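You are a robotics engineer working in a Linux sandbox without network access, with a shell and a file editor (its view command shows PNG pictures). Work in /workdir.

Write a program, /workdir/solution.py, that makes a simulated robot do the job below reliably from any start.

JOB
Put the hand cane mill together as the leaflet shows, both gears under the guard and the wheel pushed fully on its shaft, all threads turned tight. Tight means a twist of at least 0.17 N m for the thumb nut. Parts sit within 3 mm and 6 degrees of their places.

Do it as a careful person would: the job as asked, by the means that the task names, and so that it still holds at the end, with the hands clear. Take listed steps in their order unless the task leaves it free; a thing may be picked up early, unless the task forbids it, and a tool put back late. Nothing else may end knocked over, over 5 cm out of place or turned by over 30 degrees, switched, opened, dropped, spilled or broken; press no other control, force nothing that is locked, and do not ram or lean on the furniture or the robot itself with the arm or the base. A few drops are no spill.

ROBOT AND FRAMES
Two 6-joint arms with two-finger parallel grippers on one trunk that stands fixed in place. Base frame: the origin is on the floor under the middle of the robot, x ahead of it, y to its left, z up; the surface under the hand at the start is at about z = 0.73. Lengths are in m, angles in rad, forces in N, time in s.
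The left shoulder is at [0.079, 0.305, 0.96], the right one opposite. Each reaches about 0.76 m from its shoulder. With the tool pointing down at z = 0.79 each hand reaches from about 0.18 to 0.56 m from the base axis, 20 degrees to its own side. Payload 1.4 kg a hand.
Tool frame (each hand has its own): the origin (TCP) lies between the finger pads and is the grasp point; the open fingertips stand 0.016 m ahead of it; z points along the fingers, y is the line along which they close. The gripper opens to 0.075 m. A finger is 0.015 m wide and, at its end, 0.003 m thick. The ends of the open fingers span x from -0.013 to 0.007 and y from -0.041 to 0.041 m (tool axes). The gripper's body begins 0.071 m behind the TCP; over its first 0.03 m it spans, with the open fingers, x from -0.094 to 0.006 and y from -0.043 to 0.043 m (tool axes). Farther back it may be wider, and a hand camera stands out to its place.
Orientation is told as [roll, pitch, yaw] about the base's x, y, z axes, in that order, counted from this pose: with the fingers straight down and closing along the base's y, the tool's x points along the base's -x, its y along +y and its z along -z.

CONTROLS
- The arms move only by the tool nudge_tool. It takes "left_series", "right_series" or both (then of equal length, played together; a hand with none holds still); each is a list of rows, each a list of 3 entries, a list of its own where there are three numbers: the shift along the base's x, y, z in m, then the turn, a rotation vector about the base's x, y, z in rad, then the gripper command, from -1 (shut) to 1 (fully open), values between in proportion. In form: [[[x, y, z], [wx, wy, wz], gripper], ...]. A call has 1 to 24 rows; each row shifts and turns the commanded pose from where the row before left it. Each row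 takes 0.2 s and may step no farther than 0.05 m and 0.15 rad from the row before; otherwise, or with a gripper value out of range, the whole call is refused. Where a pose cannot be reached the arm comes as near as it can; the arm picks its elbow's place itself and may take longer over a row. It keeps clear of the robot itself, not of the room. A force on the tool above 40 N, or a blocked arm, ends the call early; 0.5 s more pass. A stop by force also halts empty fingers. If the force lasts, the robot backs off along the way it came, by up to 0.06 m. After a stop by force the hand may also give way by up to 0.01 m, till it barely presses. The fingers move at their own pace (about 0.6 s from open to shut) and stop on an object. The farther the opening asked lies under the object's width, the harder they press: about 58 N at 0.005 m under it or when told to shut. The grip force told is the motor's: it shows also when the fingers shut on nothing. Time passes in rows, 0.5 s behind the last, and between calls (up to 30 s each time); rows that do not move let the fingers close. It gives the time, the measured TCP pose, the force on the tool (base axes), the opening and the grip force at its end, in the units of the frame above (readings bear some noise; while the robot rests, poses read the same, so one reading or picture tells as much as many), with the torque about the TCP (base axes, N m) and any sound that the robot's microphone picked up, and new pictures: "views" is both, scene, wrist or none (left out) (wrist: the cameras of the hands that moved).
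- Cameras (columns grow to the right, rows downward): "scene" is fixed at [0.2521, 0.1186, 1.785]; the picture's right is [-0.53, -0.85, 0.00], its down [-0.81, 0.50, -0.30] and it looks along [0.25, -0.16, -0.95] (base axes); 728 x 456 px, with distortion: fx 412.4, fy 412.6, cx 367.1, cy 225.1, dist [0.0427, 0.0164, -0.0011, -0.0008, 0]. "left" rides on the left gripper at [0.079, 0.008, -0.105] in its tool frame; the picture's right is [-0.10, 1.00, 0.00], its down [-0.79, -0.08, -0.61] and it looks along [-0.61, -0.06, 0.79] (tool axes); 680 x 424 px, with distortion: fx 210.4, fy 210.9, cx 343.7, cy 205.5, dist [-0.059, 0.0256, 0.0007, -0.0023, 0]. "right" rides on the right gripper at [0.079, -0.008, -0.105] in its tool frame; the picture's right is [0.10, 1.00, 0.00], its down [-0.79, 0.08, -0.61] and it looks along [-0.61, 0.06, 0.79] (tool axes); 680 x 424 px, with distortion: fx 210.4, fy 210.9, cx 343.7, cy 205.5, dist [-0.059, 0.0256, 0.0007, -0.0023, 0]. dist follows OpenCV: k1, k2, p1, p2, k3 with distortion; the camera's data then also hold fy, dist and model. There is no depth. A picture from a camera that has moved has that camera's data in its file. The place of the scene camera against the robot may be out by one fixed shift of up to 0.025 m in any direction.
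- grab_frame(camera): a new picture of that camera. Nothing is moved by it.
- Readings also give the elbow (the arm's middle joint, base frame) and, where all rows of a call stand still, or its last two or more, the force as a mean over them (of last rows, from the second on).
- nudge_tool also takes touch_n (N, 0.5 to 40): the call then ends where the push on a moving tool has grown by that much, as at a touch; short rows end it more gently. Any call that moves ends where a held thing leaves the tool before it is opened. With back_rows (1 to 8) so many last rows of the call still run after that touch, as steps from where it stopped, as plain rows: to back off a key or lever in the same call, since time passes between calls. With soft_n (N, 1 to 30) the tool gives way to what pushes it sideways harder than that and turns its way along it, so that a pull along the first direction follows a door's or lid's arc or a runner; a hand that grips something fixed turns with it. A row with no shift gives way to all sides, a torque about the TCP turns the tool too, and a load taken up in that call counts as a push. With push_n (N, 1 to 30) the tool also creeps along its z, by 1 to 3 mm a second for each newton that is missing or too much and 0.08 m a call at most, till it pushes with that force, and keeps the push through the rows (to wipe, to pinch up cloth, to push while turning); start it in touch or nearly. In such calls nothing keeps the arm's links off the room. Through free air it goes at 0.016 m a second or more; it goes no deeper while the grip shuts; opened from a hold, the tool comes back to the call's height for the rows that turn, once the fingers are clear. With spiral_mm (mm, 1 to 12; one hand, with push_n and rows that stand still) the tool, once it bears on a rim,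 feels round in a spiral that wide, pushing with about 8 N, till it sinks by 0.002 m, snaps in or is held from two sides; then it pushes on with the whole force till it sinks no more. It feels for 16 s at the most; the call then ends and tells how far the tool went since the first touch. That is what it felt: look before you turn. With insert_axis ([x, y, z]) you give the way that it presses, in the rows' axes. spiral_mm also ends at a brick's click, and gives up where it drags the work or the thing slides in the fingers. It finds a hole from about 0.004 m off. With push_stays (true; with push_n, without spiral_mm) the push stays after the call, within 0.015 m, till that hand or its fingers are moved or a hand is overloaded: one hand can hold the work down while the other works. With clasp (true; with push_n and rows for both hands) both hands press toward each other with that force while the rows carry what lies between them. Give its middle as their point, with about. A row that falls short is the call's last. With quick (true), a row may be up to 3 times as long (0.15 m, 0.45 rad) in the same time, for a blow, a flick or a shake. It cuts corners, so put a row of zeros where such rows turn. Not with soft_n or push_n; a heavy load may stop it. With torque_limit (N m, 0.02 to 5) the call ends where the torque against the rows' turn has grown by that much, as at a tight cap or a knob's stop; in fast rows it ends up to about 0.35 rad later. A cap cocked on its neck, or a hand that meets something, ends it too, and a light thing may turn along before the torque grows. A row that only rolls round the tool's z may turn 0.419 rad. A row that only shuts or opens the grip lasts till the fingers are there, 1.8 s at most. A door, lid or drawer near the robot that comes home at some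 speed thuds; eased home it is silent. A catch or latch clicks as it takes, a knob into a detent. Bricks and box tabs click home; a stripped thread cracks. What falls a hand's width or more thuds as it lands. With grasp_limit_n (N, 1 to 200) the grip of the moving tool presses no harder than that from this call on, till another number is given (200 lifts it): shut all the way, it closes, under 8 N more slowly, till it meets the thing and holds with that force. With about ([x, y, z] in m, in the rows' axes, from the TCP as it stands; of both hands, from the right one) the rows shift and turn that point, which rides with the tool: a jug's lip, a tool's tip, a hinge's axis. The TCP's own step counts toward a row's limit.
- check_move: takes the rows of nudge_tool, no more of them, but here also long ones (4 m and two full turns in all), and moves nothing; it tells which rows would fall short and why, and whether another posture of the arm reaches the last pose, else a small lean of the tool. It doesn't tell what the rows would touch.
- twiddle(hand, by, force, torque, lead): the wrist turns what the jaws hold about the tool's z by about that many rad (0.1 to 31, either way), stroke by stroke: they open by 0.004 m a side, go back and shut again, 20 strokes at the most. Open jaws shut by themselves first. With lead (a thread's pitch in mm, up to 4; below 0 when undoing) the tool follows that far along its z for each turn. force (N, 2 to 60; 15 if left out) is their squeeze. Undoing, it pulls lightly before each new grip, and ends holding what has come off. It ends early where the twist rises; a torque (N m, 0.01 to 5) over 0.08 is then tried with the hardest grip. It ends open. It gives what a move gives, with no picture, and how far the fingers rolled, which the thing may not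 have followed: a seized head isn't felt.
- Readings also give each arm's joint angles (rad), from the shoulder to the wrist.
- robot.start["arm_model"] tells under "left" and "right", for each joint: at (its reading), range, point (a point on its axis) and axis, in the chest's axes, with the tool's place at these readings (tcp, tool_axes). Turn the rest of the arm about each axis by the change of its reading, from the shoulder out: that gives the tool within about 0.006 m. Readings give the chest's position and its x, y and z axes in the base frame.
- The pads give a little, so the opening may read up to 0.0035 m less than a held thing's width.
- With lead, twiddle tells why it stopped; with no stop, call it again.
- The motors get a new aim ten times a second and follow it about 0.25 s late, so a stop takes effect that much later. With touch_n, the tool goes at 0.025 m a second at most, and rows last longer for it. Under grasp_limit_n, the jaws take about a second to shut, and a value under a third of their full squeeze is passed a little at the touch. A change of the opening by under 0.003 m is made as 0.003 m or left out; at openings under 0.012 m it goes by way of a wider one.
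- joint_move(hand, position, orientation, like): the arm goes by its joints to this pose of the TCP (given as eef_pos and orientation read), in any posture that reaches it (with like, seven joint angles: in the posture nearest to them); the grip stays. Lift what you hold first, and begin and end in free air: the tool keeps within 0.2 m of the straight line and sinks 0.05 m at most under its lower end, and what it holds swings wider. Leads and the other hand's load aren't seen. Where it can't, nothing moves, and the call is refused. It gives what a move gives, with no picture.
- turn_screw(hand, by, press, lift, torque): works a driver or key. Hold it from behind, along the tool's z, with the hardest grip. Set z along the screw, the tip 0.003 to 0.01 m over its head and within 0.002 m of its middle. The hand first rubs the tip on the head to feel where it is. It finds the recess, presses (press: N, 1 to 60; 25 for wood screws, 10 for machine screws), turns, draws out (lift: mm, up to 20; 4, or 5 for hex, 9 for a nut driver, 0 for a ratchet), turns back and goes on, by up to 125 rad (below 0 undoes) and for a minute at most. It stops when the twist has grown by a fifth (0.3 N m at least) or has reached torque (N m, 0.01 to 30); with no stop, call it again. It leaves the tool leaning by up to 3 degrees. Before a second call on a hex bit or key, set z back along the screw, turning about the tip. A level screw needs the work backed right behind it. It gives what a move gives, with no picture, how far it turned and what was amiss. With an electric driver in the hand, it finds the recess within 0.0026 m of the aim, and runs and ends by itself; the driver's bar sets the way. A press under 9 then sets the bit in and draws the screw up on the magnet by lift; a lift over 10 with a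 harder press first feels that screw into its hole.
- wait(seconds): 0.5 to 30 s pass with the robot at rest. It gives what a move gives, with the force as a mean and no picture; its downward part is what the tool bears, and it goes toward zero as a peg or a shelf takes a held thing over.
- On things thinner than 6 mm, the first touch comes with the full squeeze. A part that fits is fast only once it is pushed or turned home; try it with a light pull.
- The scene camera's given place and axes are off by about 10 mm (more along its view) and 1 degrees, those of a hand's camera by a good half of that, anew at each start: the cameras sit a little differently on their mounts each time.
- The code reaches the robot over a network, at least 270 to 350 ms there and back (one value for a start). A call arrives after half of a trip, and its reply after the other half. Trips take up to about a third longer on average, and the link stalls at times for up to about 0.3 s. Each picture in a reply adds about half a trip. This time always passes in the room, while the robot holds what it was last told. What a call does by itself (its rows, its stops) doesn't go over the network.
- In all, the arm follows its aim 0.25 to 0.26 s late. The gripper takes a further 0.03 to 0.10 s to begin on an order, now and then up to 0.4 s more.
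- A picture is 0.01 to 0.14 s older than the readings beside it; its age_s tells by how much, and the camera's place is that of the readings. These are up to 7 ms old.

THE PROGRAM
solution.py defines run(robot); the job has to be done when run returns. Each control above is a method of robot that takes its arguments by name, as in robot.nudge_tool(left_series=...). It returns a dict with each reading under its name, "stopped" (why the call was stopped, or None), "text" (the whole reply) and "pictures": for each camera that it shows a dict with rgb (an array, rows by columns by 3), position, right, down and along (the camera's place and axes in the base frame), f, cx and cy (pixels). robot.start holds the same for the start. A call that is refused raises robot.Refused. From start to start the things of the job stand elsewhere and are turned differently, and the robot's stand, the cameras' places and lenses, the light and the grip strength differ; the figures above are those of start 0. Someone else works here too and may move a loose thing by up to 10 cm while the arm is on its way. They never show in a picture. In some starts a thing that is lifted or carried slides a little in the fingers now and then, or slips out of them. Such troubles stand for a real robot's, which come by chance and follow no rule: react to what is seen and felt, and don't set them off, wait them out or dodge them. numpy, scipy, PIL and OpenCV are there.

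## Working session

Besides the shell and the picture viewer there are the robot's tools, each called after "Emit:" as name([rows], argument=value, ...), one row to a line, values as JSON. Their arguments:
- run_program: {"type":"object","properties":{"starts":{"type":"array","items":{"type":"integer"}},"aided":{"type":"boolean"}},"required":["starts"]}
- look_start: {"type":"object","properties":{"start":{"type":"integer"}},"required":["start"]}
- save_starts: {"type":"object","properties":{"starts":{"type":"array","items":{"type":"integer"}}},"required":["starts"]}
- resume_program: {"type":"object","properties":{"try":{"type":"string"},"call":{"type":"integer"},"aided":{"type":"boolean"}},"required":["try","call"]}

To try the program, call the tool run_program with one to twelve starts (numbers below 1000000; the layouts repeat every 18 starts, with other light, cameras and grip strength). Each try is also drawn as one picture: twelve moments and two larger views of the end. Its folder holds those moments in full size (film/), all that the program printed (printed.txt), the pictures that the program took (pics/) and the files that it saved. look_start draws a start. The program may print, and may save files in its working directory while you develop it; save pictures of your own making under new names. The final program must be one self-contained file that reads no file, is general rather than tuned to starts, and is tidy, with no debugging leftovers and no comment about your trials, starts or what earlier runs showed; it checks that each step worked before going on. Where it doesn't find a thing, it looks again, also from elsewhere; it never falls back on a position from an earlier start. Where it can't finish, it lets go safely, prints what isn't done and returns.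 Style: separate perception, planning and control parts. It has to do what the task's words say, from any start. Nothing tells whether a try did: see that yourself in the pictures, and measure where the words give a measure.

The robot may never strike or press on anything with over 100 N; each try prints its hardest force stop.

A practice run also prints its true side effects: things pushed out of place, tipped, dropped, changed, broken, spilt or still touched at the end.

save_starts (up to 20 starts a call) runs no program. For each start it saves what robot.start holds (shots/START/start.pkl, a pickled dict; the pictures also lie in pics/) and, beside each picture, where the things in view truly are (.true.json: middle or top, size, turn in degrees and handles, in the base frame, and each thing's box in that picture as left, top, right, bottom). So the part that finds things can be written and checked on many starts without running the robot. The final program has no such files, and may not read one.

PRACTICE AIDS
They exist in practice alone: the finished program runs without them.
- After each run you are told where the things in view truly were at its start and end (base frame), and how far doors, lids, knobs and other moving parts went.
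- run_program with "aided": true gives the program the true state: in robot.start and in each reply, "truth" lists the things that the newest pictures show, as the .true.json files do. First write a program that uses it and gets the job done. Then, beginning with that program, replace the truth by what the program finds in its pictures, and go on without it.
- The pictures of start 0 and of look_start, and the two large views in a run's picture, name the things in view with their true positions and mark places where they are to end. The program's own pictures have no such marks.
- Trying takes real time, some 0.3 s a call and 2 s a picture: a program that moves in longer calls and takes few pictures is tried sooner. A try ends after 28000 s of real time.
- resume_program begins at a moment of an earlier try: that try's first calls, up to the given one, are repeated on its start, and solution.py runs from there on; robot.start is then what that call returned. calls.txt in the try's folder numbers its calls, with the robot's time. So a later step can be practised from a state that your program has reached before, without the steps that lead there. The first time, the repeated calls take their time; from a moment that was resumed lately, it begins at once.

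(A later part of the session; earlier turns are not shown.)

```bash
cd /workdir; cat src/i_skills.py
```

```text
# ======================================================================================
# Control: looking
# ======================================================================================
class Looker:
    """Moves the hands' cameras about to learn where things are."""

    def __init__(self, robot):
        self.robot, self.world = robot, World(robot.start)
        self.arms = [Arm(robot, self.world, side) for side in SIDES]
        self.shot, self.album = None, []

    def use(self, arm):
        """Gets the other arm out of the way, unless it holds something. If need be, this one makes room first."""
        for other in self.arms:
            if other is not arm and not other.load:
                try:
                    other.park()
                except Trouble:
                    for each in sorted(self.arms, key=lambda each: each is other):
                        if not each.load:
                            each.park()

    def look(self, name, shifts=None, data=None):
        """Takes in a picture, and marks as lost the loose things that it should show but does not."""
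        data = data or self.robot.grab_frame(camera=name)['pictures'][name]
        world, picture = self.world, Picture(data)
        if name == 'scene':
            world.find_layout(name, picture)
        fits = world.look(name, picture, shifts)
        self.shot = Shot(name, picture, world.cameras[name].pose)
        self.album = self.album[-5:] + [(name, data, self.shot.camera)]
        if sum(map(credible, fits.values())) >= 2:
            for body, found in fits.items():
                if body.parent is not world.frame and not body.held and body not in world.trays:
                    body.lost = found.count >= (120 if body is world.frame else 30) and found.score < 0.25
        return fits

    def inspect(self, point, standoff, used=(), shifts=None, arms=None):
        """Looks at a point with a free hand's camera, along a ray unlike those used; gives the fits and the ray."""
        free = [arm for arm in self.arms if not arm.load]
        space = free_space(self.world, free[0].tool if len(free) == 1 else None)
        for arm, T in itertools.islice(viewpoints(arms or free, space, point, standoff, used), 4):
            try:
                self.use(arm)
                if arm.grip < 0.9 and free_space(self.world).hand_gap(arm.tool.pose[None], FULL_OPENING)[0] > 5 * MM:
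                    arm.open(FULL_OPENING)
                arm.travel(T)
            except Trouble:
                continue
            if arm.grip < 0.9:
                arm.open(FULL_OPENING)
            return self.look(arm.side, shifts), unit(point - apply(T, EYE))
        raise Trouble('no camera gets a view of the place')

    def survey(self):
        """Finds the frame, the trays and the parts, and with that how the arms and the cameras are off."""
        world = self.world
        self.look('scene', data=self.robot.start['pictures']['scene'])
        for _ in range(3):
            if any(body.lost for body in [world.frame] + world.trays):
                self.use(None)
                self.look('scene')
        if any(body.lost for body in [world.frame] + world.trays):
            raise Trouble('the frame and the trays are not all in sight')
        for arm, tray in zip(self.arms[::-1], world.trays[::-1]):
            self._calibrate(arm, tray)
        self._turn_frame_right()

    def _calibrate(self, arm, tray):
        """Looks at the arm's tray from several places, till three pictures in a row bear the estimate out."""
        middle, good = tray.pose[:3, 3], 0
        between = (middle + self.world.frame.pose[:3, 3]) / 2
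        for point, standoff in 3 * ((middle, 0.26), (middle, 0.17), (between, 0.24)):
            fits = [found for found in self.inspect(point, standoff, arms=[arm])[0].values() if found.count >= 20]
            good = good + 1 if sum(map(credible, fits)) >= max(len(fits) / 2, 3) else 0
            if good == 3:
                return
            if not good:
                self.world.forget(arm.side)
        raise Trouble(f'the {arm.side} camera does not make out the things on the table')

    def _turn_frame_right(self):
        """The frame's two sides look much alike; keeps the way round that the last pictures bear out better."""
        world, frame = self.world, self.world.frame
        poses, scores = (frame.pose, frame.pose @ pose(R=HALF_TURNS['z'])), np.zeros(2)
        for name, data, camera in self.album:
            view = world.view(name, Picture(data))._replace(camera=camera)
            fits = [fit([view], [(FRAME.shape, SAME)], T, scatter(2, 0.5), [frame]) for T in poses]
            scores += [found.score * found.count ** 0.5 for found in fits]
        if scores[1] > scores[0]:
            frame.reset(None, poses[1], scatter((2, 2, 0.3), (0.05, 0.05, 0.7)))

    def locate_frame(self):
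        frame, used = self.world.frame, []
        self.use(None)
        self.look('scene')
        for standoff in (0.26, 0.2, 0.2):
            if frame.lost:
                raise Trouble('the frame is not to be found')
            used.append(self.inspect(middle_of(frame), standoff, used)[1])
        self.album = self.album[-4:]
        self._turn_frame_right()

    def _hunches(self, body):
        """Yields places where a lost part may be: by the last pictures, by the fixed camera, and then anywhere."""
        world, last = self.world, np.r_[middle_of(body)[:2], TABLE + 0.02]
        if self.shot.name in SIDES:
            fits = world.search(body, self.shot, last, 0.33)
            yield from (apply(found.pose, body.kind.shape.middle) for found in fits[:2] if credible(found))
        yield last
        self.use(None)
        self.look('scene')
        shot = self.shot
        for radius in (0.16, 0.8):
            fits = world.search(body, shot, last, radius)
            yield from (apply(found.pose, body.kind.shape.middle) for found in fits[:3])
        yield from sorted(ground((0.27, 0.75), (-0.52, 0.6), 0.15) + 0.02 * Z, key=lambda point: norm(point - last))

    def locate(self, body):
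        """Finds a lost part, and confirms it from close by."""
        world, kind, seen = self.world, body.kind, []
        for point in self._hunches(body):
            if any(norm(point - other) < 0.04 for other in seen):
                continue
            seen.append(point)
            try:
                ray = self.inspect(point, min(0.06 + 1.6 * kind.shape.radius, 0.19))[1]
                for found in filter(credible, world.search(body, self.shot, point, 0.12)[:1]):
                    world.adopt(body, found)
                    self.inspect(middle_of(body), 0.06 + 0.6 * kind.shape.radius, [ray])
                    body.lost = True
                    if world.identify(self.shot, middle_of(body), body) is body:
                        return
            except Trouble:
                body.lost = True
        raise Trouble(f'the {kind.name} is not to be found')

    def read_shaft(self):
        """Finds how the long roller's hexagon end is turned."""
        world, shaft, used, contrast = self.world, self.world.shaft, [], 0
        for _ in range(3):
            used.append(self.inspect(apply(shaft.pose, 85 * MM * X), 0.07, used)[1])
            contrast = contrast + crease_contrast(world.view(self.shot.name, self.shot.picture), shaft)
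            if len(used) > 1 and contrast.max() > 4 * np.median(contrast):
                break
        spin = pose(R=turns(X, wrap(contrast.argmax() * 2 * DEG, 60 * DEG)))
        shaft.reset(world.frame, shaft.local @ spin, scatter(0.3, (1, 0.1, 0.1)))

    def spot(self, arm, body):
        """Looks at a body that the hand is about to take, and makes sure that it still is where it was."""
        before = body.pose
        found = self.look(arm.side, {body: nudges(body)}).get(body, NO_FIT)
        if found.count >= 30 and not credible(found):
            body.lost = True
        if body.lost or apart(body.kind, before[None], body.pose)[0] > 8 * MM:
            raise Trouble(f'the {body.kind.name} is not where it was')

    def watch(self, arm):
        """Looks at the thing in the hand, which may have slid or slipped out."""
        body = arm.load
        if arm.emptied:
            raise Trouble(f'the {body.kind.name} has slipped out')
        if body.lost:
            return
        body.loosen(scatter(0.08, 0.1))
        found = self.look(arm.side, {body: slips(body)}).get(body, NO_FIT)
        if found.count >= 20 and not credible(found):
            wider = [scatter((s, 3, s), (6, a, 6), body.local[:3, :3]) for s in (6, 12) for a in (15, 35)]
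            found = self.world.measure(arm.side, self.shot.picture, body, wider)
        if found.count >= 20 and found.score < 0.3:
            body.lost = True
            raise Trouble(f'the {body.kind.name} is not in the hand as it was')


# ======================================================================================
# Control: picking, placing, pushing and turning
# ======================================================================================
class Worker(Looker):
    """The hands' skills. Each checks its result and raises Trouble if it has not worked."""

    def close_on(self, body, leg):
        """Brings the hand to a grasp, looking as it comes nearer, and closes the fingers."""
        arm = leg.arm
        openings = [min(ajar(leg.width) + more * MM, FULL_OPENING) for more in (14, 7, 0)]
        opening, out = way_out(arm.chain, free_space(self.world, arm.tool), body.pose @ leg.grasp, openings)
        arm.open(opening)
        arm.travel(shifted(body.pose @ leg.grasp, out))
        self.spot(arm, body)
        arm.settle(shifted(body.pose @ leg.grasp, out), unit(out), 2 * MM)
        outside = arm.tool.pose
        try:
            for share in (0.45, 0.0):
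                arm.glide([shifted(body.pose @ leg.grasp, share * out + 2 * MM * unit(out))])
                if norm(arm.lag()) > 5.5 * MM:
                    raise Trouble(f'the fingers met something on their way to the {body.kind.name}')
                arm.learn(0.5)
                self.spot(arm, body)
            arm.settle(body.pose @ leg.grasp, unit(out), 0.9 * MM, PAD, tries=3)
            arm.open(0)
            askew = abs(arm.tool.opening + PAD_GIVE - leg.width) > 3.2 * MM
            if arm.tool.opening < 0.8 * MM or askew and not leg.slanted:
                arm.open(opening)
                raise Trouble(f'the fingers did not close well on the {body.kind.name}')
        except Trouble:
            arm.glide([outside])
            raise

    def withdraw(self, arm, back=Z):
        """Opens the fingers and draws the hand out into the free air."""
        T = arm.tool.pose
        openings = [min(ajar(arm.tool.opening) + more * MM, FULL_OPENING) for more in (7, 0)]
        opening, out = way_out(arm.chain, free_space(self.world, arm.tool), T, openings, back)
        arm.open(opening)
        if arm.miss(T) > 2 * MM:
            arm.learn(1.0)
            arm.glide([T])
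        arm.glide([shifted(T, out)])

    def carry_frame(self, legs):
        """Carries the frame, which is too heavy for one hand, along the legs' way."""
        frame, holding = self.world.frame, []
        for body in self.world.parts:
            body.move_to(None)
        self.use(None)
        try:
            for leg in legs:
                self.close_on(frame, leg)
                holding.append(leg.arm)
            grasps = [inv(frame.pose) @ arm.tool.pose for arm in self.arms]
            try:
                self._lift_along(grasps, legs[0].goal.way @ inv(legs[0].goal.way[0]) @ frame.pose)
            finally:
                self._lower(grasps)
        finally:
            for arm in holding:
                arm.tool.load, arm.trim, arm.grip = 0.0, np.zeros(6), grip_for(ajar(arm.tool.opening))
            if holding:
                play({arm: [arm.aim] for arm in holding})
            for arm in holding[::-1]:
                self.withdraw(arm)
                self.look(arm.side, {frame: nudges(frame)})

    def _lift_along(self, grasps, way):
        for arm in self.arms:
            arm.tool.load = FRAME.mass / 2
        for stretch in [way[:1]] * 3 + np.array_split(way[1:], 3):
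            glide_together(self.arms, grasps, shifted(stretch, 0.012 * Z))
            for arm in self.arms:
                arm.learn(0.5)

    def _lower(self, grasps):
        def standing():
            T = blend(*[arm.tool.pose @ inv(grasp) for arm, grasp in zip(self.arms, grasps)], 0.5)
            return flat_pose(*T[:2, 3], TABLE, heading(T))

        self.world.frame.reset(None, standing(), scatter((4, 4, 0.3), (0.05, 0.05, 2)))
        way = self.world.frame.pose[None]
        glide_together(self.arms, grasps, way, 0.004)
        for arm in self.arms:
            arm.tool.load, arm.trim = 0.0, np.zeros(6)
        glide_together(self.arms, grasps, way, 0.004)

    def pick(self, body, leg, lift):
        """Takes hold of a part and brings it out along lift, a way that ends where it lies."""
        arm, shifts, support = leg.arm, (lift[::-1] - lift[-1])[1:, :3, 3], body.parent
        self.use(arm)
        self.close_on(body, leg)
        self.world.grasp(body, arm.tool, leg.grasp)
        body.lost, arm.dropped, arm.held_width = leg.slanted, False, arm.tool.opening
        T = arm.tool.pose
        arm.glide([shifted(T, shifts[0])], pace=0.005)
        if norm(arm.lag()) > 11 * MM:
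            self.let_go(arm, support)
            raise Trouble(f'the {body.kind.name} is stuck')
        arm.learn(0.7)
        arm.glide(shifted(T, shifts[1:]))
        self.watch(arm)

    def let_go(self, arm, parent=None, back=Z):
        self.world.release(arm.load, parent)
        arm.relax()
        self.withdraw(arm, back)

    def get_free(self):
        """Lifts each hand that has run into something, and looks at what is there. A load that is caught is let go."""
        for arm in self.arms:
            if arm.blocked:
                arm.blocked = False
                if not arm.back_out(Z, 0.035) and arm.load:
                    arm.load.lost = True
                    self.let_go(arm)
                self.look(arm.side, {self.world.frame: nudges(self.world.frame)})

    def set_down(self, arm, goal):
        """Stands the held thing on the table. If its pose in the hand is unknown, feels for the table from high up."""
        body, way = arm.load, goal.way
        height = (body.kind.shape.radius if body.lost else 0) + 6 * MM
        arm.travel(shifted(way[0], (height - 6 * MM) * Z) @ inv(body.local))
        self.watch(arm)
        corners = apply(way[-1] @ inv(body.local), hand_points(arm.tool.opening, False))
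        if corners[:, 2].min() < TABLE and not body.lost:
            raise Trouble(f'the {body.kind.name} has slid in the fingers')
        start = shifted(way[-1], height * Z) @ inv(body.local)
        try:
            arm.glide([start])
            arm.settle(start, Z, 1.2 * MM)
            arm.advance(start, -Z, 2 * height + 2 * MM, 3.5 * MM, 2.2 * MM)
        finally:
            body.lost |= arm.blocked
        self.let_go(arm)
        body.loosen(scatter(1.5, 2))
        found = self.look(arm.side, {body: [scatter(3, 4)] + nudges(body)}).get(body, NO_FIT)
        if goal.topples or not credible(found):
            body.lost = True

    def insert(self, arm, seat, goal):
        """Puts the held part into its seat, or as near to it as the fingers fit, and lets go."""
        body, frame, lead = arm.load, self.world.frame, np.array(seat.lead) * MM

        def tool_at(offset):
            return frame.pose @ shifted(goal.rest, offset) @ inv(body.local)

        arm.travel(tool_at(lead[0]))
        self.watch(arm)
        if frame.lost:
            raise Trouble('the frame is not where it was')
        arm.settle(tool_at(lead[0]), Z, 1.2 * MM)
        trail, back = [arm.tool.pose], frame.pose[:3, :3] @ unit(lead[-1]) if seat.depth else Z
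        try:
            for corner, onward in zip(lead, lead[1:]):
                self._thread(arm, tool_at, corner, onward)
                trail.append(arm.tool.pose)
            if seat.depth:
                self._enter(arm, seat, goal, tool_at)
            else:
                arm.settle(tool_at(lead[-1]), Z, 1.0 * MM, tries=2)
                arm.glide([tool_at(goal.release)], pace=0.008)
            self.look(arm.side, {body: slips(body)})
        except Trouble:
            if arm.back_out(back, (trail[-1] - arm.tool.pose)[:3, 3] @ back):
                arm.glide(trail[::-1])
                raise
        self.let_go(arm, frame, back)
        drop = (goal.rest - body.local)[2, 3] * goal.release.any()
        body.reset(frame, shifted(body.local, drop * Z), scatter(0.6, 1))
        frame.loosen(scatter((0.3, 0.3, 0), (0, 0, 0.1)))

    def _thread(self, arm, tool_at, corner, onward):
        """Brings the held part from one corner of its way in to the next, trying beside the line if it catches."""
        ahead, length = self.world.frame.pose[:3, :3] @ unit(onward - corner), norm(onward - corner)
        for aside in np.array([0, 1.5, -1.5])[:, None] * MM * unit(np.cross(onward - corner, Z)):
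            arm.settle(tool_at(corner + aside), -ahead, 0.8 * MM, tries=3)
            self.watch(arm)
            if arm.advance(tool_at(corner + aside), ahead, length, 10 * MM, 6 * MM) > length - 7 * MM:
                return
            arm.glide([tool_at(corner)], pace=0.008)
        raise Trouble(f'the {arm.load.kind.name} catches on its way in')

    def _enter(self, arm, seat, goal, tool_at):
        """Gets the held part into the mouth of its seat and down it, trying beside the aim where it stands on the rim.

        After some misses, a jam or a slip, the other hand's camera helps from the side.
        """
        body, frame, out = arm.load, self.world.frame, unit(np.array(seat.lead[-1], float))
        back, across = frame.pose[:3, :3] @ out, aligning(Z, out)[:, :2]
        heights = body.kind.shape.vertices @ (out @ goal.rest[:3, :3])
        nose = body.kind.shape.vertices[heights < heights.min() + 0.1 * MM].mean(0)
        grid = np.array(list(itertools.product(np.arange(-3.4, 3.5, 0.2), repeat=2))) * MM
        hover, remaining = (seat.depth + 2.5) * MM * out, (seat.depth - seat.proud - 6.5) * MM
        used, jams = [], 0
        for attempt in range(15):
            body.unsure |= attempt in (2, 7)
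            if body.unsure or attempt == 0:
                chance = np.exp(-0.5 * (norm(grid) / ((0.8 + attempt / 15) * MM)) ** 2)
            aside = across @ grid[chance.argmax()]
            for _ in range(4 if attempt % 3 == 0 or body.unsure else 2):
                arm.settle(tool_at(hover + aside), back, 0.5 * MM, apply(body.local, nose))
                self.watch(arm)
                if body.unsure:
                    self._glance(body, (nose + body.kind.shape.middle) / 2, used)
                if arm.miss(tool_at(hover + aside), apply(body.local, nose)) < 0.7 * MM:
                    break
            start = tool_at(hover + aside)
            if arm.advance(start, -back, 9 * MM, 4.5 * MM, 3.5 * MM) < 6 * MM:
                tried = (apply(inv(frame.pose) @ body.pose, nose) - apply(goal.rest, nose)) @ across
                chance *= 1 - 0.9 * np.exp(-0.5 * (norm(grid - tried) / (0.55 * MM)) ** 2)
            elif self._slide_home(arm, shifted(start, -9 * MM * back), back, remaining, goal.release):
                return
            else:
                body.unsure, jams = True, jams + 1
                if not arm.back_out(back, (start - arm.tool.pose)[:3, 3] @ back):
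                    return
            arm.glide([shifted(start, 2 * MM * back)], pace=0.005)
            if jams > 2:
                break
        raise Trouble(f'the {body.kind.name} does not go into its seat')

    def _glance(self, body, point, used):
        """Adds a look with the free hand's camera, from a new side, to the holding hand's last look at its part."""
        own, point = self.shot, apply(body.pose, point)
        try:
            used.append(self.inspect(point, 0.09, used[-2:] + [unit(point - own.camera[:3, 3])])[1])
            self.world.triangulate(body, [own, self.shot])
        except Trouble as trouble:
            print(f'No look from the side: {trouble}.')
        body.unsure = False
        self.use(None)

    @staticmethod
    def _slide_home(arm, start, back, depth, release):
        """Goes down a seat to where the part is let go, or else till it touches. Tells whether it got there."""
        distance, gone = depth - norm(release), 0.0
        if distance > 4 * MM:
            gone = arm.advance(start, -back, distance - 2 * MM, 7 * MM, 4 * MM)
        if gone > distance - 9 * MM:
            rest = max(distance - gone, 0) + (0.1 if release.any() else 7) * MM
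            gone += arm.advance(shifted(start, -gone * back), -back, rest, 3.5 * MM, 2.5 * MM)
        return gone > distance - 4 * MM

    def push(self, body, distance, point, direction, across, openings):
        """Pushes a part in the frame along with the fingertips, watching it go. All is told in the frame's axes.

        Where no hand has room for the whole way, it pushes only some of it.
        """
        world, frame, R = self.world, self.world.frame, self.world.frame.pose[:3, :3]
        for way in (distance, distance / 2, distance / 4):
            target, run_up = shifted(body.local, way * direction), way + 6 * MM
            arm, T, opening = pushing_pose(
                self.arms, free_space(world, skip=[body]), body.kind.shape, frame.pose @ target,
                apply(frame.pose, point + way * direction), R @ direction, R @ across, openings, run_up)
            if arm:
                break
        else:
            raise Trouble(f'no hand can push the {body.kind.name}')
        self.use(arm)
        arm.open(opening)
        start = shifted(inv(frame.pose) @ T, -run_up * direction)
        out = way_out(arm.chain, free_space(world, arm.tool), frame.pose @ start, [opening])[1]
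        arm.travel(shifted(frame.pose @ start, out))
        arm.settle(shifted(frame.pose @ start, out), unit(out), 2 * MM)
        for share in (0.4, 0.0):
            self.look(arm.side)
            arm.glide([shifted(frame.pose @ start, share * out)])
        arm.settle(frame.pose @ start, unit(out), 0.7 * MM)
        if arm.pressing:
            arm.blocked = True
            raise Trouble(f'the hand meets something beside the {body.kind.name}')
        start, gone = arm.tool.pose, min(2 * MM + way / 3, 5 * MM)
        for _ in range(14):
            left = (apply(target, body.kind.shape.middle) - apply(body.local, body.kind.shape.middle)) @ direction
            if left < 0.5 * MM or arm.lag() @ R @ direction > 6 * MM:
                break
            step = min(0.6 * left + 0.4 * MM, 10 * MM)
            gone += step
            arm.glide([shifted(start, gone * R @ direction)], pace=0.005)
            body.reset(frame, shifted(body.local, step * direction), scatter(1.5, 1.5))
            self.look(arm.side, {body: [scatter(4, 4)]})
        arm.trim = np.zeros(6)
        T = shifted(arm.tool.pose, -5 * MM * R @ direction)
        arm.glide([T, shifted(T, way_out(arm.chain, free_space(world, arm.tool), T, [opening])[1])])

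    def tighten(self, body, seat):
        """Screws a nut that stands on its stud down, stroke by stroke. Tells whether the thread has taken it.

        At first the fingers hold it so lightly that they slip before the thread is harmed. The last turns go by feel.
        """
        frame = self.world.frame
        arm, R = twisting_pose(self.arms, apply(frame.pose @ body.local, KNOB))

        def height():
            return (body.local - seat.pose)[2, 3]

        def rolled(angles):
            sunk = (STROKE[0] - np.array(angles))[:, None] / (2 * np.pi) * THREAD_PITCH * Z
            return pose(apply(frame.pose @ seat.pose, KNOB + height() * Z) + PAD - sunk, turns(Z, np.array(angles)) @ R)

        self.use(arm)
        arm.open(0.04)
        arm.travel(hovering(arm.chain, rolled(STROKE)[0]))
        arm.settle(hovering(arm.chain, rolled(STROKE)[0]), Z, 2.5 * MM)
        tight = False
        for _ in range(22):
            if not credible(self.look(arm.side, {body: [scatter((0.1, 0.1, 2), 0.1)]}).get(body, NO_FIT)):
                body.lost = True
                break
            arm.glide(rolled(STROKE[:1]))
            arm.settle(rolled(STROKE)[0], Z, 1.2 * MM, tries=2)
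            try:
                if height() < 3 * MM:
                    tight = self._twist_by_feel(arm, rolled)
                else:
                    arm.open(0, squeeze=14)
                    arm.glide(rolled(STROKE), pace=0.02)
            finally:
                arm.open(0.04)
            if tight:
                break
            arm.glide(rolled(STROKE[::-1]), pace=0.02)
            expected = shifted(seat.pose, max(height() - THREAD_PITCH / 2, 0) * Z)
            body.reset(frame, expected, scatter((0.1, 0.1, 0.8), 0.1))
        arm.glide([hovering(arm.chain, arm.tool.pose)])
        if not tight and (body.lost or height() < 3.5 * MM):
            raise Trouble('the thumb nut has not turned tight')
        return tight

    @staticmethod
    def _twist_by_feel(arm, rolled):
        """Makes a stroke with the full grip, in steps that shorten as the twist grows. Tells whether it is tight."""
        arm.open(0)
        angle, twists = STROKE[0], [0.0, 0.0]
        while angle > STROKE[-1] and sorted(twists)[-2] < NUT_TORQUE:
            loose = len(twists) > 3 and max(twists[-2:]) < NUT_TORQUE / 2
            angle = max(angle - (0.3 if loose else 0.1), STROKE[-1])
            arm.glide(rolled([angle]), pace=0.02)
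            twists.append(arm.reply[arm.side + '_torque'][2])
        arm.relax()
        return sorted(twists)[-2] >= NUT_TORQUE
```

```bash
cd /workdir; cat src/f_world.py
```

```text
# ======================================================================================
# Perception: searching the pictures for things
# ======================================================================================
COLOURS = (BLUE, BRASS, RED, YELLOW)


def some_of(rows, count):
    return rows[np.linspace(0, len(rows) - 1, min(count, len(rows))).astype(int)]


def paint_marks(members, count):
    """About count points (x, y, z, paint) inside the coloured solids of a group, as many for each member."""
    marks = [np.c_[apply(T, shape.marks[:, :3]), shape.marks[:, 3]][np.isin(shape.marks[:, 3], COLOURS)]
             for shape, T in members]
    return np.vstack([some_of(m, count // max(sum(len(m) > 0 for m in marks), 1)) for m in marks])


class Clues:
    """The paints and edges in a view that the known things do not account for."""

    def __init__(self, view, skip, middle):
        self.picture, self.to_camera = picture, to_camera = view.picture, inv(view.camera)
        self.scale = picture.focal[0] / norm(apply(to_camera, middle))
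        free = np.ones((picture.height, picture.width), np.float32)
        for shape, T in in_camera(view, skip):
            for corners in shape.corners[1 if shape.paints[0] == WHITE and len(shape.corners) > 1 else 0:]:
                points = apply(T, corners)
                if points[:, 2].min() > 0.005:
                    cv2.fillConvexPoly(free, cv2.convexHull(picture.project(points).round().astype(np.int32)), 0)
        self.free = free = cv2.erode(free, np.ones((3, 3)))
        blur = max(2 * MM * self.scale, 0.5)
        grain = cv2.GaussianBlur(picture.grain * free[..., None], (0, 0), blur) * np.hypot(1, blur)
        self.grain = grain / np.maximum(norm(grain), 1)[..., None]
        self.paints = {paint: cv2.GaussianBlur(picture.paints[paint] * free, (0, 0), blur) for paint in COLOURS}

    def _at(self, image, points):
        pixels = self.picture.project(points)
        return np.concatenate([self.picture.sample(image, pixels[i:i + 30000]) for i in range(0, len(pixels), 30000)])

    def interest(self, kind, points):
        """How much of the kind's paint, or else how many edges, there are around each point."""
        image = self.paints[kind.paint] if kind.paint in COLOURS else norm(self.grain) ** 2
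        image = cv2.GaussianBlur(image, (0, 0), 0.35 * kind.shape.radius * self.scale)
        return self._at(image, apply(self.to_camera, points)[:, None])[:, 0]

    def paint_score(self, marks, poses):
        poses = (self.to_camera @ poses).astype(np.float32)
        return sum(self._at(self.paints[paint], apply(poses, marks[marks[:, 3] == paint, :3].astype(np.float32))).sum(1)
                   for paint in set(marks[:, 3])) / max(len(marks), 1)

    def edge_score(self, shape, poses, count):
        poses, edges = (self.to_camera @ poses).astype(np.float32), shape.edges
        index = np.r_[some_of(np.flatnonzero(~edges.smooth), count),
                      some_of(np.flatnonzero(edges.smooth), int(count * edges.smooth.sum() / (~edges.smooth).sum()))]
        points, along, normals = (v[index].astype(np.float32) for v in edges[:3])
        eye = inv(poses)[:, :3, 3].astype(np.float32)
        front = [eye @ n.T > (n * points).sum(1) for n in (normals[:, 0], normals[:, 1])]
        weight = np.where(front[0] != front[1], 1, 0.5 * (front[0] & ~edges.smooth[index]))
        ends = [apply(poses, points + k * along) for k in (0, 1e-3)]
        flat = [end[..., :2] / np.maximum(end[..., 2:], MM) for end in ends]
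        u, v = np.moveaxis(flat[1] - flat[0], -1, 0)
        grain = self._at(self.grain, ends[0])
        agree = (grain[..., 0] * (v * v - u * u) - grain[..., 1] * 2 * u * v) / (u * u + v * v + 1e-12)
        return (weight * agree).sum(1) / weight.sum(1)


def resting_turns(kind, beds, step):
    """The poses, about its middle, in which a thing can rest, leaving out those that look alike."""
    found = []
    for bed in beds:
        alike = (abs((bed @ kind.twins)[:, 2, :3] - bed[2, :3]).max(1) < 0.01).sum()
        found += [flat_pose(0, 0, 0, yaw) @ bed for yaw in np.arange(0, 2 * np.pi / alike - 1e-3, step)]
    return np.array(found)


def apart(kind, A, B):
    """The largest distance between like points of a thing in the poses A (an array) and B."""
    corners = kind.shape.middle + np.vstack([np.diag(kind.shape.high - kind.shape.low), np.zeros(3)]) / 2
    return norm(apply(A[:, None] @ kind.twins, corners) - apply(B, corners)).max(-1).min(-1)


def find(kind, views, places, skip, beds, contents=(), most_places=1200, tries=10):
    """The fits, best first, of a thing with its contents that rests at one of the places (points on a support)."""
    clues = [Clues(view, skip, places.mean(0)) for view in views]
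    if len(places) > most_places:
        lifted = places + Z * min(kind.shape.high - kind.shape.low) / 2
        places = places[np.argsort(-sum(clue.interest(kind, lifted) for clue in clues))[:most_places]]
    members = [(kind.shape, SAME)] + [(k.shape, T) for k, T in contents]
    poses = resting_turns(kind, beds, min(15 * DEG, 0.011 / kind.shape.radius))
    poses = shifted(poses[None], places[:, None]).reshape(-1, 4, 4)
    for mark_count, edge_count, keep in ((14, 0 if len(paint_marks(members, 14)) else 16, 30000), (28, 30, 2500),
                                         (60, 150, 400)):
        sample = paint_marks(members, mark_count)
        score = np.concatenate([sum(clue.paint_score(sample, batch)
                                    + (clue.edge_score(kind.shape, batch, edge_count) if edge_count else 0)
                                    for clue in clues) for batch in np.array_split(poses, len(poses) // 4000 + 1)])
        poses = poses[np.argsort(-score)[:keep]]
    fits = []
    while len(poses) and len(fits) < tries:
        T = poses[0]
        poses = poses[apart(kind, poses, T) > max(0.3 * kind.shape.radius, 0.008)]
        turn = min(6, 0.3 / kind.shape.radius)
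        doubt = scatter((3, 3, 7), (turn / 2, turn / 2, turn), T[:3, :3])
        fits.append(fit(views, members, T, doubt, skip))
    return sorted((f for f in fits if f.count), key=lambda f: -merit(f))


def crease_contrast(view, shaft):
    """How clear an edge the view shows along the roller's hexagon end, for each of 30 turns of its six creases."""
    picture, angles = view.picture, np.arange(180) * 2 * DEG
    outward, T = np.c_[0 * angles, np.cos(angles), np.sin(angles)], inv(view.camera) @ shaft.pose
    points = apply(T, (7 * outward[:, None] + np.arange(72, 91, 2)[:, None] * X) * MM)
    hidden = first_hits(in_camera(view, [shaft]), unit(points).reshape(-1, 3))[0].reshape(180, -1) < norm(points)
    facing = ramp(-(outward @ T[:3, :3].T * unit(points[:, 0])).sum(1), 0.6, 0.8)
    pixels = picture.project(points)
    along = unit(pixels[:, -1] - pixels[:, 0])[:, :, None, None]
    slope_x, slope_y = picture.sample(picture.slope_x, pixels), picture.sample(picture.slope_y, pixels)
    slope = slope_y * along[:, 0] - slope_x * along[:, 1]
    contrast = facing * norm((slope * (picture.shows(points) & ~hidden)[..., None]).mean(1))
    return contrast.reshape(6, 30).sum(0) / (facing.reshape(6, 30).sum(0) + 0.2)


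def evidence(found):
    return (found.score - 0.25) * found.count


def merit(found):
    return (found.score - 0.25) * found.count ** 0.5


# ======================================================================================
# Perception: what is known of the room
# ======================================================================================
SIDES = ('left', 'right')
CREDIBLE = 0.44
Shot = namedtuple('Shot', 'name picture camera')


def credible(found):
    return found.score > CREDIBLE and found.count >= 20


def convincing(found, kind):
    """Whether a fit tells what a thing is. That takes more if it has no colour or shows few edges."""
    return found.score > CREDIBLE + (0.11 if kind.paint in COLOURS else 0.14) + 0.01 * max(40 - found.count, 0)


def nudges(body):
    """The ways in which a thing may have been pushed along what it stands on."""
    return [scatter((s, s, 0.3), (0.3, 0.3, a), body.pose[:3, :3]) for s, a in ((2.5, 4), (7, 12))]


def slips(body):
    """The ways in which a held thing may have slid between the fingers."""
    return [scatter((s, 0.1 * s, s), (0.3 * a, a, 0.3 * a), body.local[:3, :3]) for s, a in ((1.5, 2.5), (5, 9))]


def middle_of(body):
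    return apply(body.pose, body.kind.shape.middle)


def read_pose(reply, side):
    roll, pitch, yaw = reply[side + '_orientation']
    return pose(reply[side + '_eef_pos'], turns(Z, yaw) @ turns(Y, pitch) @ turns(X, roll) @ TOOL_DOWN)


def given_pose(data):
    return pose(data['position'], orthonormal(np.c_[data['right'], data['down'], data['along']]))


def ground(xs, ys, spacing):
    return np.array(list(itertools.product(np.arange(*xs, spacing), np.arange(*ys, spacing), [TABLE])))


class World:
    """The arms, the cameras and the things of the job, kept up to date from readings and pictures."""

    def __init__(self, start):
        self.estimate = estimate = Estimate()
        chest = pose(start['chest position'], orthonormal(np.transpose(start['chest axes'])))
        self.tools = {side: Tool(estimate, Chain(start['arm_model'][side], chest)) for side in SIDES}
        self.follow(start)
        given = {name: given_pose(data) for name, data in start['pictures'].items()}
        self.mounts = {side: (inv(read_pose(start, side)) @ given[side], scatter((3.5, 3.5, 5.5), 0.35))
                       for side in SIDES}
        self.cameras = {side: Node(estimate, self.tools[side], *self.mounts[side]) for side in SIDES}
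        self.cameras['scene'] = Node(estimate, None, given['scene'], scatter((14, 14, 20), 0.9))
        self.frame = Body(estimate, FRAME)
        self.trays = [Body(estimate, kind) for kind in KIT]
        self.kit = {tray: [(Body(estimate, kind), T) for kind, T in KIT[tray.kind]] for tray in self.trays}
        self.parts = [body for tray in self.trays for body, _ in self.kit[tray]]
        self.bodies = [self.frame] + self.trays + self.parts
        self.shaft = next(body for body in self.parts if body.kind is LONG)
        self.finger_looks = dict.fromkeys(SIDES, 0)

    def follow(self, reply):
        for side, tool in self.tools.items():
            coarse = tool.chain.posture(reply[side + '_joint angles'])
            fine = tool.chain.solve(shifted(read_pose(reply, side), tool.chain.shift))
            tool.follow(fine if abs(fine - coarse).max() < 0.03 else coarse, reply[side + '_grip_width'])

    def forget(self, side):
        """Drops what has been learnt about how one arm and its camera are off."""
        self.tools[side].forget()
        self.cameras[side].reset(self.tools[side], *self.mounts[side])
        self.finger_looks[side] = 0

    def known(self):
        return [body for body in self.bodies if not body.lost]

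    def back_edge(self):
        """How far ahead the trays end."""
        ends = [apply(tray.pose, tray.kind.shape.vertices)[:, 0].max() for tray in self.trays if not tray.lost]
        return max(ends, default=0.7)

    def view(self, name, picture):
        solids = [(body, body.kind.shape, body.pose) for body in self.known()]
        solids += [(tool, shape, T) for tool in self.tools.values() for shape, T in tool.solids()
                   if shape is not CAMERA_STALK or tool is not self.cameras[name].parent]
        return View(picture, self.cameras[name].pose, solids)

    def _correct(self, camera, node, found, floor):
        pull = found.pull + found.information @ step_between(node.pose, found.pose)
        self.estimate.correct(camera, node, found.information, pull, floor)

    def take_in(self, name, body, found, slack=0.0):
        """Corrects the estimate by a fit. Blur changes how large and how tilted a thing looks, so those count less."""
        camera, shape = self.cameras[name], body.kind.shape
        ray = apply(inv(body.pose), camera.pose[:3, 3]) - shape.middle
        smallness, at_middle = norm(ray) / shape.radius, carried(pose(-shape.middle))
        blur = smallness * Z * norm(ray) * (1.0 if name == 'scene' else 1.4), smallness * (X + Y) * 0.011 / shape.radius
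        floor = at_middle @ scatter(*blur, aligning(unit(ray), Z)) @ at_middle.T
        self._correct(camera, body, found, floor + scatter(0.12 + 0.8 * norm(ray) + 2 * slack, 0.08 + 0.5 * slack))

    def find_layout(self, name, picture):
        """Looks for whichever of the frame and the trays are not known yet."""
        regions = [((0.25, 0.75), (-0.5, 0.5), 0.005)] + [((0.38, 0.72), ys, 0.008) for ys in ((0, 0.7), (-0.7, 0))]
        for body, region in zip([self.frame] + self.trays, regions):
            if body.lost:
                view, kind, contents = self.view(name, picture), body.kind, KIT.get(body.kind, ())
                fits = find(kind, [view], ground(*region), (), kind.every_bed, contents, 5000 if contents else 900, 4)
                if fits and fits[0].score > CREDIBLE:
                    T = fits[0].pose
                    body.reset(None, flat_pose(*T[:2, 3], TABLE, heading(T)), scatter((40, 40, 0.3), (0.05, 0.05, 5)))
                    self.take_in(name, body, fits[0], 1.0)
                    body.lost = False
                    for part, local in self.kit.get(body, ()):
                        part.reset(body, local, scatter((1.2, 1.2, 0.3), (0.4, 0.4, 1.5), local[:3, :3]))
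                        part.lost = part.kind is CHUTE

    def _fit_fingers(self, name, picture):
        """Finds how the camera sits on its hand from the outline of the fingers."""
        tool, camera = self.tools[name], self.cameras[name]
        found = fit([self.view(name, picture)], hand_solids(SAME, tool.opening, FINGER_BLADES)[:2], tool.pose,
                    self.estimate.doubt(camera, tool) + scatter(0.5, 0.1), [tool], rim_only=True)
        if found.score > 0.42:
            self._correct(camera, tool, found, scatter(1.2, 0.4))
            self.finger_looks[name] += 1

    def _blur(self, name, picture, body):
        """How many pixels the body may lie from where it is expected."""
        T = inv(self.cameras[name].pose) @ body.pose
        middle = carried(pose(body.kind.shape.middle))[:3]
        doubt = middle @ self.estimate.doubt(self.cameras[name], body) @ middle.T
        return np.sqrt(np.trace(doubt) / 2) * picture.focal[0] / norm(apply(T, body.kind.shape.middle))

    def _orient(self, name, picture, bodies):
        """Finds roughly where the camera is from the paints and then the edges of the bodies, as one rigid group."""
        anchor, view = bodies[0], self.view(name, picture)
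        members = [(body.kind.shape, inv(anchor.pose) @ body.pose) for body in bodies]
        doubt = self.estimate.doubt(self.cameras[name], anchor)
        draws = 1.3 * RANDOM.standard_normal((12000, 6))
        steps = draws @ square_root(doubt).T
        poses = anchor.pose @ pose(steps[:, :3], Rotation.from_rotvec(steps[:, 3:]).as_matrix())
        score = Clues(view, self.bodies, anchor.pose[:3, 3]).paint_score(paint_marks(members, 120), poses)
        for k in np.argsort(0.002 * (draws ** 2).sum(1) - score)[[0, 3, 10]]:
            found = fit([view], members, poses[k], 0.15 * doubt + scatter(2, 0.3), bodies)
            if found.score > CREDIBLE:
                return self.take_in(name, anchor, found, 0.7)

    @staticmethod
    def _best_fit(views, body, doubt, shifts):
        """A fit of the body where it is expected or, if that fits clearly better, moved by one of the shifts."""
        found, moved = fit(views, [(body.kind.shape, SAME)], body.pose, doubt, [body]), None
        for shift in shifts:
            other = fit(views, [(body.kind.shape, SAME)], body.pose, doubt + shift, [body])
            if (credible(other) and other.score > found.score + 0.03
                    and evidence(other) > evidence(found) + 0.1 * abs(evidence(found)) + min(7, 0.2 * other.count)):
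                found, moved = other, shift
        return found, moved

    def measure(self, name, picture, body, shifts=()):
        """Fits one body, and takes the fit in if the picture bears it out.

        shifts lists covariances of ways in which it may have moved.
        """
        doubt = self.estimate.doubt(self.cameras[name], body) * 1.5 + scatter(0.3, 0.15)
        found, moved = self._best_fit([self.view(name, picture)], body, doubt, shifts)
        if credible(found):
            if moved is not None:
                body.loosen(moved)
                body.unsure = True
            self.take_in(name, body, found)
        return found

    def triangulate(self, body, shots):
        """Settles how a thing sits in the hand from shots that both hands' cameras took of it as it is now."""
        views = [self.view(shot.name, shot.picture) for shot in shots]
        found = self._best_fit(views, body, scatter(1, 1.5), slips(body))[0]
        if credible(found):
            body.reset(body.parent, inv(body.parent.pose) @ found.pose, scatter(0.8, 1.0))
            for shot in shots:
                self.measure(shot.name, shot.picture, body)

    def look(self, name, picture, shifts=None):
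        """Brings the estimate in line with a picture, and gives the fits of the bodies that it shows.

        shifts maps bodies that may have moved to the ways in which they may have.
        """
        camera, shifts = self.cameras[name], shifts or {}
        if name in SIDES and self.finger_looks[name] < 2 and camera.parent.opening > 0.07:
            self._fit_fingers(name, picture)

        def size(body):
            points = apply(inv(camera.pose) @ body.pose, body.kind.shape.marks[:, :3])
            return picture.shows(points).mean() * body.kind.shape.radius / norm(points).mean()

        shown = sorted((body for body in self.known() if size(body) > 0.02), key=size, reverse=True)
        at_rest = [body for body in shown if not body.held]
        if len(at_rest) > 2 and min(self._blur(name, picture, body) for body in at_rest) > 4:
            self._orient(name, picture, at_rest[:12])
        shown.sort(key=lambda body: body in shifts and body is not self.frame)
        shifts = {self.frame: nudges(self.frame)[:1], **shifts}
        return {body: self.measure(name, picture, body, shifts.get(body, ()))
                for body in shown if self._blur(name, picture, body) < 9}

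    def places(self, middle, radius, spacing=0.005):
        """Points near the middle on which a thing can rest: on the table, in the trays and on the frame's base."""
        points = ground(middle[0] + np.array([-radius, radius]), middle[1] + np.array([-radius, radius]), spacing)
        points = points[(norm(points[:, :2] - middle[:2]) < radius) & (points[:, 0] > NEAR_EDGE)
                        & (points[:, 0] < self.back_edge() + 0.04)]
        for body, height in [(tray, TRAY_FLOOR) for tray in self.trays] + [(self.frame, FRAME_BASE)]:
            over = (abs(apply(inv(body.pose), points)[:, :2]) < body.kind.shape.high[:2]).all(1)
            points[over & (not body.lost), 2] = TABLE + height
        return points

    def search(self, body, shot, middle, radius):
        """Fits, best first, of a lost body near the middle: at rest, where it was last, or in a seat for its kind."""
        views = [self.view(shot.name, shot.picture)._replace(camera=shot.camera)]
        kind, places = body.kind, self.places(middle, radius)
        fits = find(kind, views, places, [body], kind.every_bed) if len(places) else []
        fits += [fit(views, [(kind.shape, SAME)], T, scatter(3, 4), [body])
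                 for T in [body.pose] + [self.frame.pose @ seat.pose for seat in LEAFLET if seat.kind is kind]
                 if norm((apply(T, kind.shape.middle) - middle)[:2]) < radius]
        return sorted((f for f in fits if f.count >= 20 and self._has_room(body, f.pose)), key=merit, reverse=True)

    def identify(self, shot, point, suspect):
        """Finds which lost part a close shot shows at a point: the suspect, one of another kind, or None."""
        rivals = [body for body in self.parts if body.lost and not body.held and body.kind is not suspect.kind]
        claims = [(found, body) for body in [suspect] + rivals for found in self.search(body, shot, point, 0.025)[:1]
                  if convincing(found, body.kind)]
        if not claims:
            return None
        found, body = max(claims, key=lambda claim: evidence(claim[0]))
        self.adopt(body, found)
        return body

    def _has_room(self, body, T):
        points, middle = apply(T, body.kind.shape.marks[:, :3]), apply(T, body.kind.shape.middle)
        return all((other.kind.shape.distance(apply(inv(other.pose), points)) < -3 * MM).mean() < 0.2
                   and (other.kind is not body.kind or norm(middle_of(other) - middle) > 10 * MM)
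                   for other in self.known() if other is not body)

    def adopt(self, body, found):
        """Takes a fit as the pose of a body that was lost."""
        body.reset(None, found.pose, np.linalg.inv(found.information + np.linalg.inv(scatter(3, 4))) + scatter(2, 1.5))
        body.lost, body.seat = False, None
        if (abs(apply(inv(self.frame.pose) @ body.pose, body.kind.shape.middle)[:2]) < (0.125, 0.085)).all():
            body.move_to(self.frame)

    def constrain(self, a, b, T, covariance):
        """Takes in that node b is at T in node a, give or take the covariance."""
        information = np.linalg.inv(covariance)
        pull = information @ step_between(self.estimate.relation(a, b)[0], T)
        self.estimate.correct(a, b, information, pull, np.zeros((6, 6)))

    def grasp(self, body, tool, grasp):
        """Closing fingers draw a thing to their middle and square it to their faces."""
        body.move_to(tool)
        body.seat, body.unsure = None, False
        body.loosen(scatter((0.3, 2.0, 0.3), (2.5, 0.6, 2.5), body.local[:3, :3]))
        self.constrain(body, tool, grasp, scatter((50, 0.5, 50), (0.8, 50, 0.8)))
        tool.load = min(body.kind.mass, 1.0)

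    def release(self, body, parent=None):
        body.parent.load = 0.0
        body.move_to(parent)

    def load_of(self, tool):
        return next((body for body in self.parts if body.parent is tool), None)
```

```bash
cd /workdir; cat tmp/m132.py; ls runs/043_start118/pics | grep png | tail -32 | tr '\n' ' '; echo; tail -5 runs/043_start118/calls.txt; ls runs/043_start129/pics | grep png | tail -32 | tr '\n' ' '; cat runs/043_start129/printed.txt
```

```text
import cv2,numpy as np,glob,os
d='/workdir/runs/042_start112/pics/'
names=[n+'_left' for n in '1206 1216 1226 1236 1245 1259 1271 1278 1288 1297 1304 1314 1324 1333 1343 1353 1361 1374 1383 1391'.split()]
ims=[]
for n in names:
    im=cv2.imread(d+n+'.png')
    if 'scene' not in n: im=im[::-1,::-1].copy()
    im=cv2.resize(im,(400,250),interpolation=cv2.INTER_AREA);cv2.putText(im,n,(4,16),0,.55,(0,255,255),2);ims.append(im)
cv2.imwrite('/workdir/tmp/a.png',np.vstack([np.hstack(ims[i:i+4]) for i in range(0,20,4)]))
781_left.png 783_left.png 789_left.png 791_left.png 799_left.png 806_left.png 810_left.png 814_right.png 817_right.png 819_right.png 825_right.png 827_right.png 839_right.png 844_left.png 847_left.png 849_left.png 856_left.png 858_left.png 865_left.png 867_left.png 873_left.png 877_left.png 881_left.png 891_left.png 900_left.png 910_left.png 920_left.png 929_left.png 938_left.png 948_left.png 968_left.png 988_left.png 
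1493 2944.6 s nudge_tool
1494 2945.0 s grab_frame
1495 2948.8 s nudge_tool
1496 2949.2 s grab_frame
1497 2954.7 s nudge_tool
690_left.png 694_left.png 696_left.png 701_left.png 703_left.png 712_left.png 715_right.png 722_left.png 727_left.png 741_left.png 745_left.png 750_right.png 753_right.png 755_right.png 760_right.png 764_right.png 771_right.png 776_right.png 780_right.png 787_right.png 791_right.png 794_right.png 796_right.png 798_right.png 804_right.png 806_right.png 814_right.png 819_right.png 824_right.png 827_right.png 832_right.png 836_right.png Trying again: a move ended early (stopped in row 4 (right hand): the held thing left the tool; the commanded pose is now the measured one).
Trying again: the half bearing is not to be found.
Trying again: no hand can push the half bearing.
Giving up: the half bearing could not be put in.
Not put in: half bearing, top plate, thumb nut, thumb nut, feed chute, gear guard, hand wheel.
```

```bash
cd /workdir; ls runs/043_start118/pics | grep png | sort -n | tail -75 | tr '\n' ' '; echo; ls runs/043_start129/pics | grep png | sort -n | tail -60 | tr '\n' ' '; echo; tail -3 runs/043_start129/calls.txt; ls runs/043_start129 runs/043_start118
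```

```text
1398_left.png 1405_left.png 1409_left.png 1413_left.png 1416_left.png 1418_scene.png 1420_left.png 1423_left.png 1425_left.png 1427_left.png 1429_left.png 1431_left.png 1433_left.png 1435_left.png 1437_left.png 1439_left.png 1441_left.png 1443_left.png 1445_left.png 1447_left.png 1449_left.png 1452_right.png 1455_left.png 1458_right.png 1460_right.png 1462_right.png 1464_right.png 1466_right.png 1468_right.png 1470_right.png 1472_right.png 1475_right.png 1477_right.png 1479_right.png 1481_right.png 1483_right.png 1485_right.png 1487_right.png 1489_right.png 1492_left.png 1495_left.png 1497_scene.png 1499_left.png 1502_left.png 1504_left.png 1506_left.png 1508_left.png 1510_left.png 1512_left.png 1514_left.png 1516_left.png 1518_left.png 1520_left.png 1522_left.png 1524_left.png 1526_left.png 1528_left.png 1531_right.png 1534_left.png 1537_right.png 1539_right.png 1541_right.png 1543_right.png 1545_right.png 1547_right.png 1549_right.png 1551_right.png 1553_right.png 1556_right.png 1558_right.png 1560_right.png 1562_right.png 1564_right.png 1566_right.png 1568_right.png 
547_left.png 552_left.png 555_left.png 560_left.png 583_left.png 587_left.png 590_left.png 593_left.png 594_left.png 598_left.png 602_left.png 604_left.png 610_left.png 613_left.png 620_left.png 625_left.png 628_left.png 635_left.png 639_left.png 644_right.png 647_right.png 649_right.png 655_right.png 657_right.png 664_right.png 667_right.png 681_right.png 686_right.png 690_left.png 694_left.png 696_left.png 701_left.png 703_left.png 712_left.png 715_right.png 722_left.png 727_left.png 741_left.png 745_left.png 750_right.png 753_right.png 755_right.png 760_right.png 764_right.png 771_right.png 776_right.png 780_right.png 787_right.png 791_right.png 794_right.png 796_right.png 798_right.png 804_right.png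 806_right.png 814_right.png 819_right.png 824_right.png 827_right.png 832_right.png 836_right.png 
774 1531.2 s nudge_tool
775 1531.4 s grab_frame
776 1536.1 s nudge_tool
runs/043_start118:
calls.txt
film
film.png
pics
printed.txt
solution.py

runs/043_start129:
calls.txt
film
film.png
pics
printed.txt
solution.py
```

```bash
cd /workdir; cat > tmp/mon.py <<'E'
import cv2,numpy as np,glob,os,sys
d=f'/workdir/runs/{sys.argv[1]}/pics/'
lo,hi=int(sys.argv[2]),int(sys.argv[3])
names=sorted((os.path.basename(f)[:-4] for f in glob.glob(d+'*.png')),key=lambda n:int(n.split('_')[0]))
names=[n for n in names if lo<=int(n.split('_')[0])<=hi][:20]
ims=[]
for n in names:
    im=cv2.imread(d+n+'.png')
    if 'scene' not in n: im=im[::-1,::-1].copy()
    im=cv2.resize(im,(400,250),interpolation=cv2.INTER_AREA);cv2.putText(im,n,(4,16),0,.55,(0,255,255),2);ims.append(im)
while len(ims)%4: ims.append(0*ims[0])
cv2.imwrite(sys.argv[4] if len(sys.argv)>4 else '/workdir/tmp/a.png',np.vstack([np.hstack(ims[i:i+4]) for i in range(0,len(ims),4)]))
E
python tmp/mon.py 043_start118 1355 1435 tmp/a.png; python tmp/mon.py 043_start129 741 840 tmp/b.png
```

```text
(no output)
```

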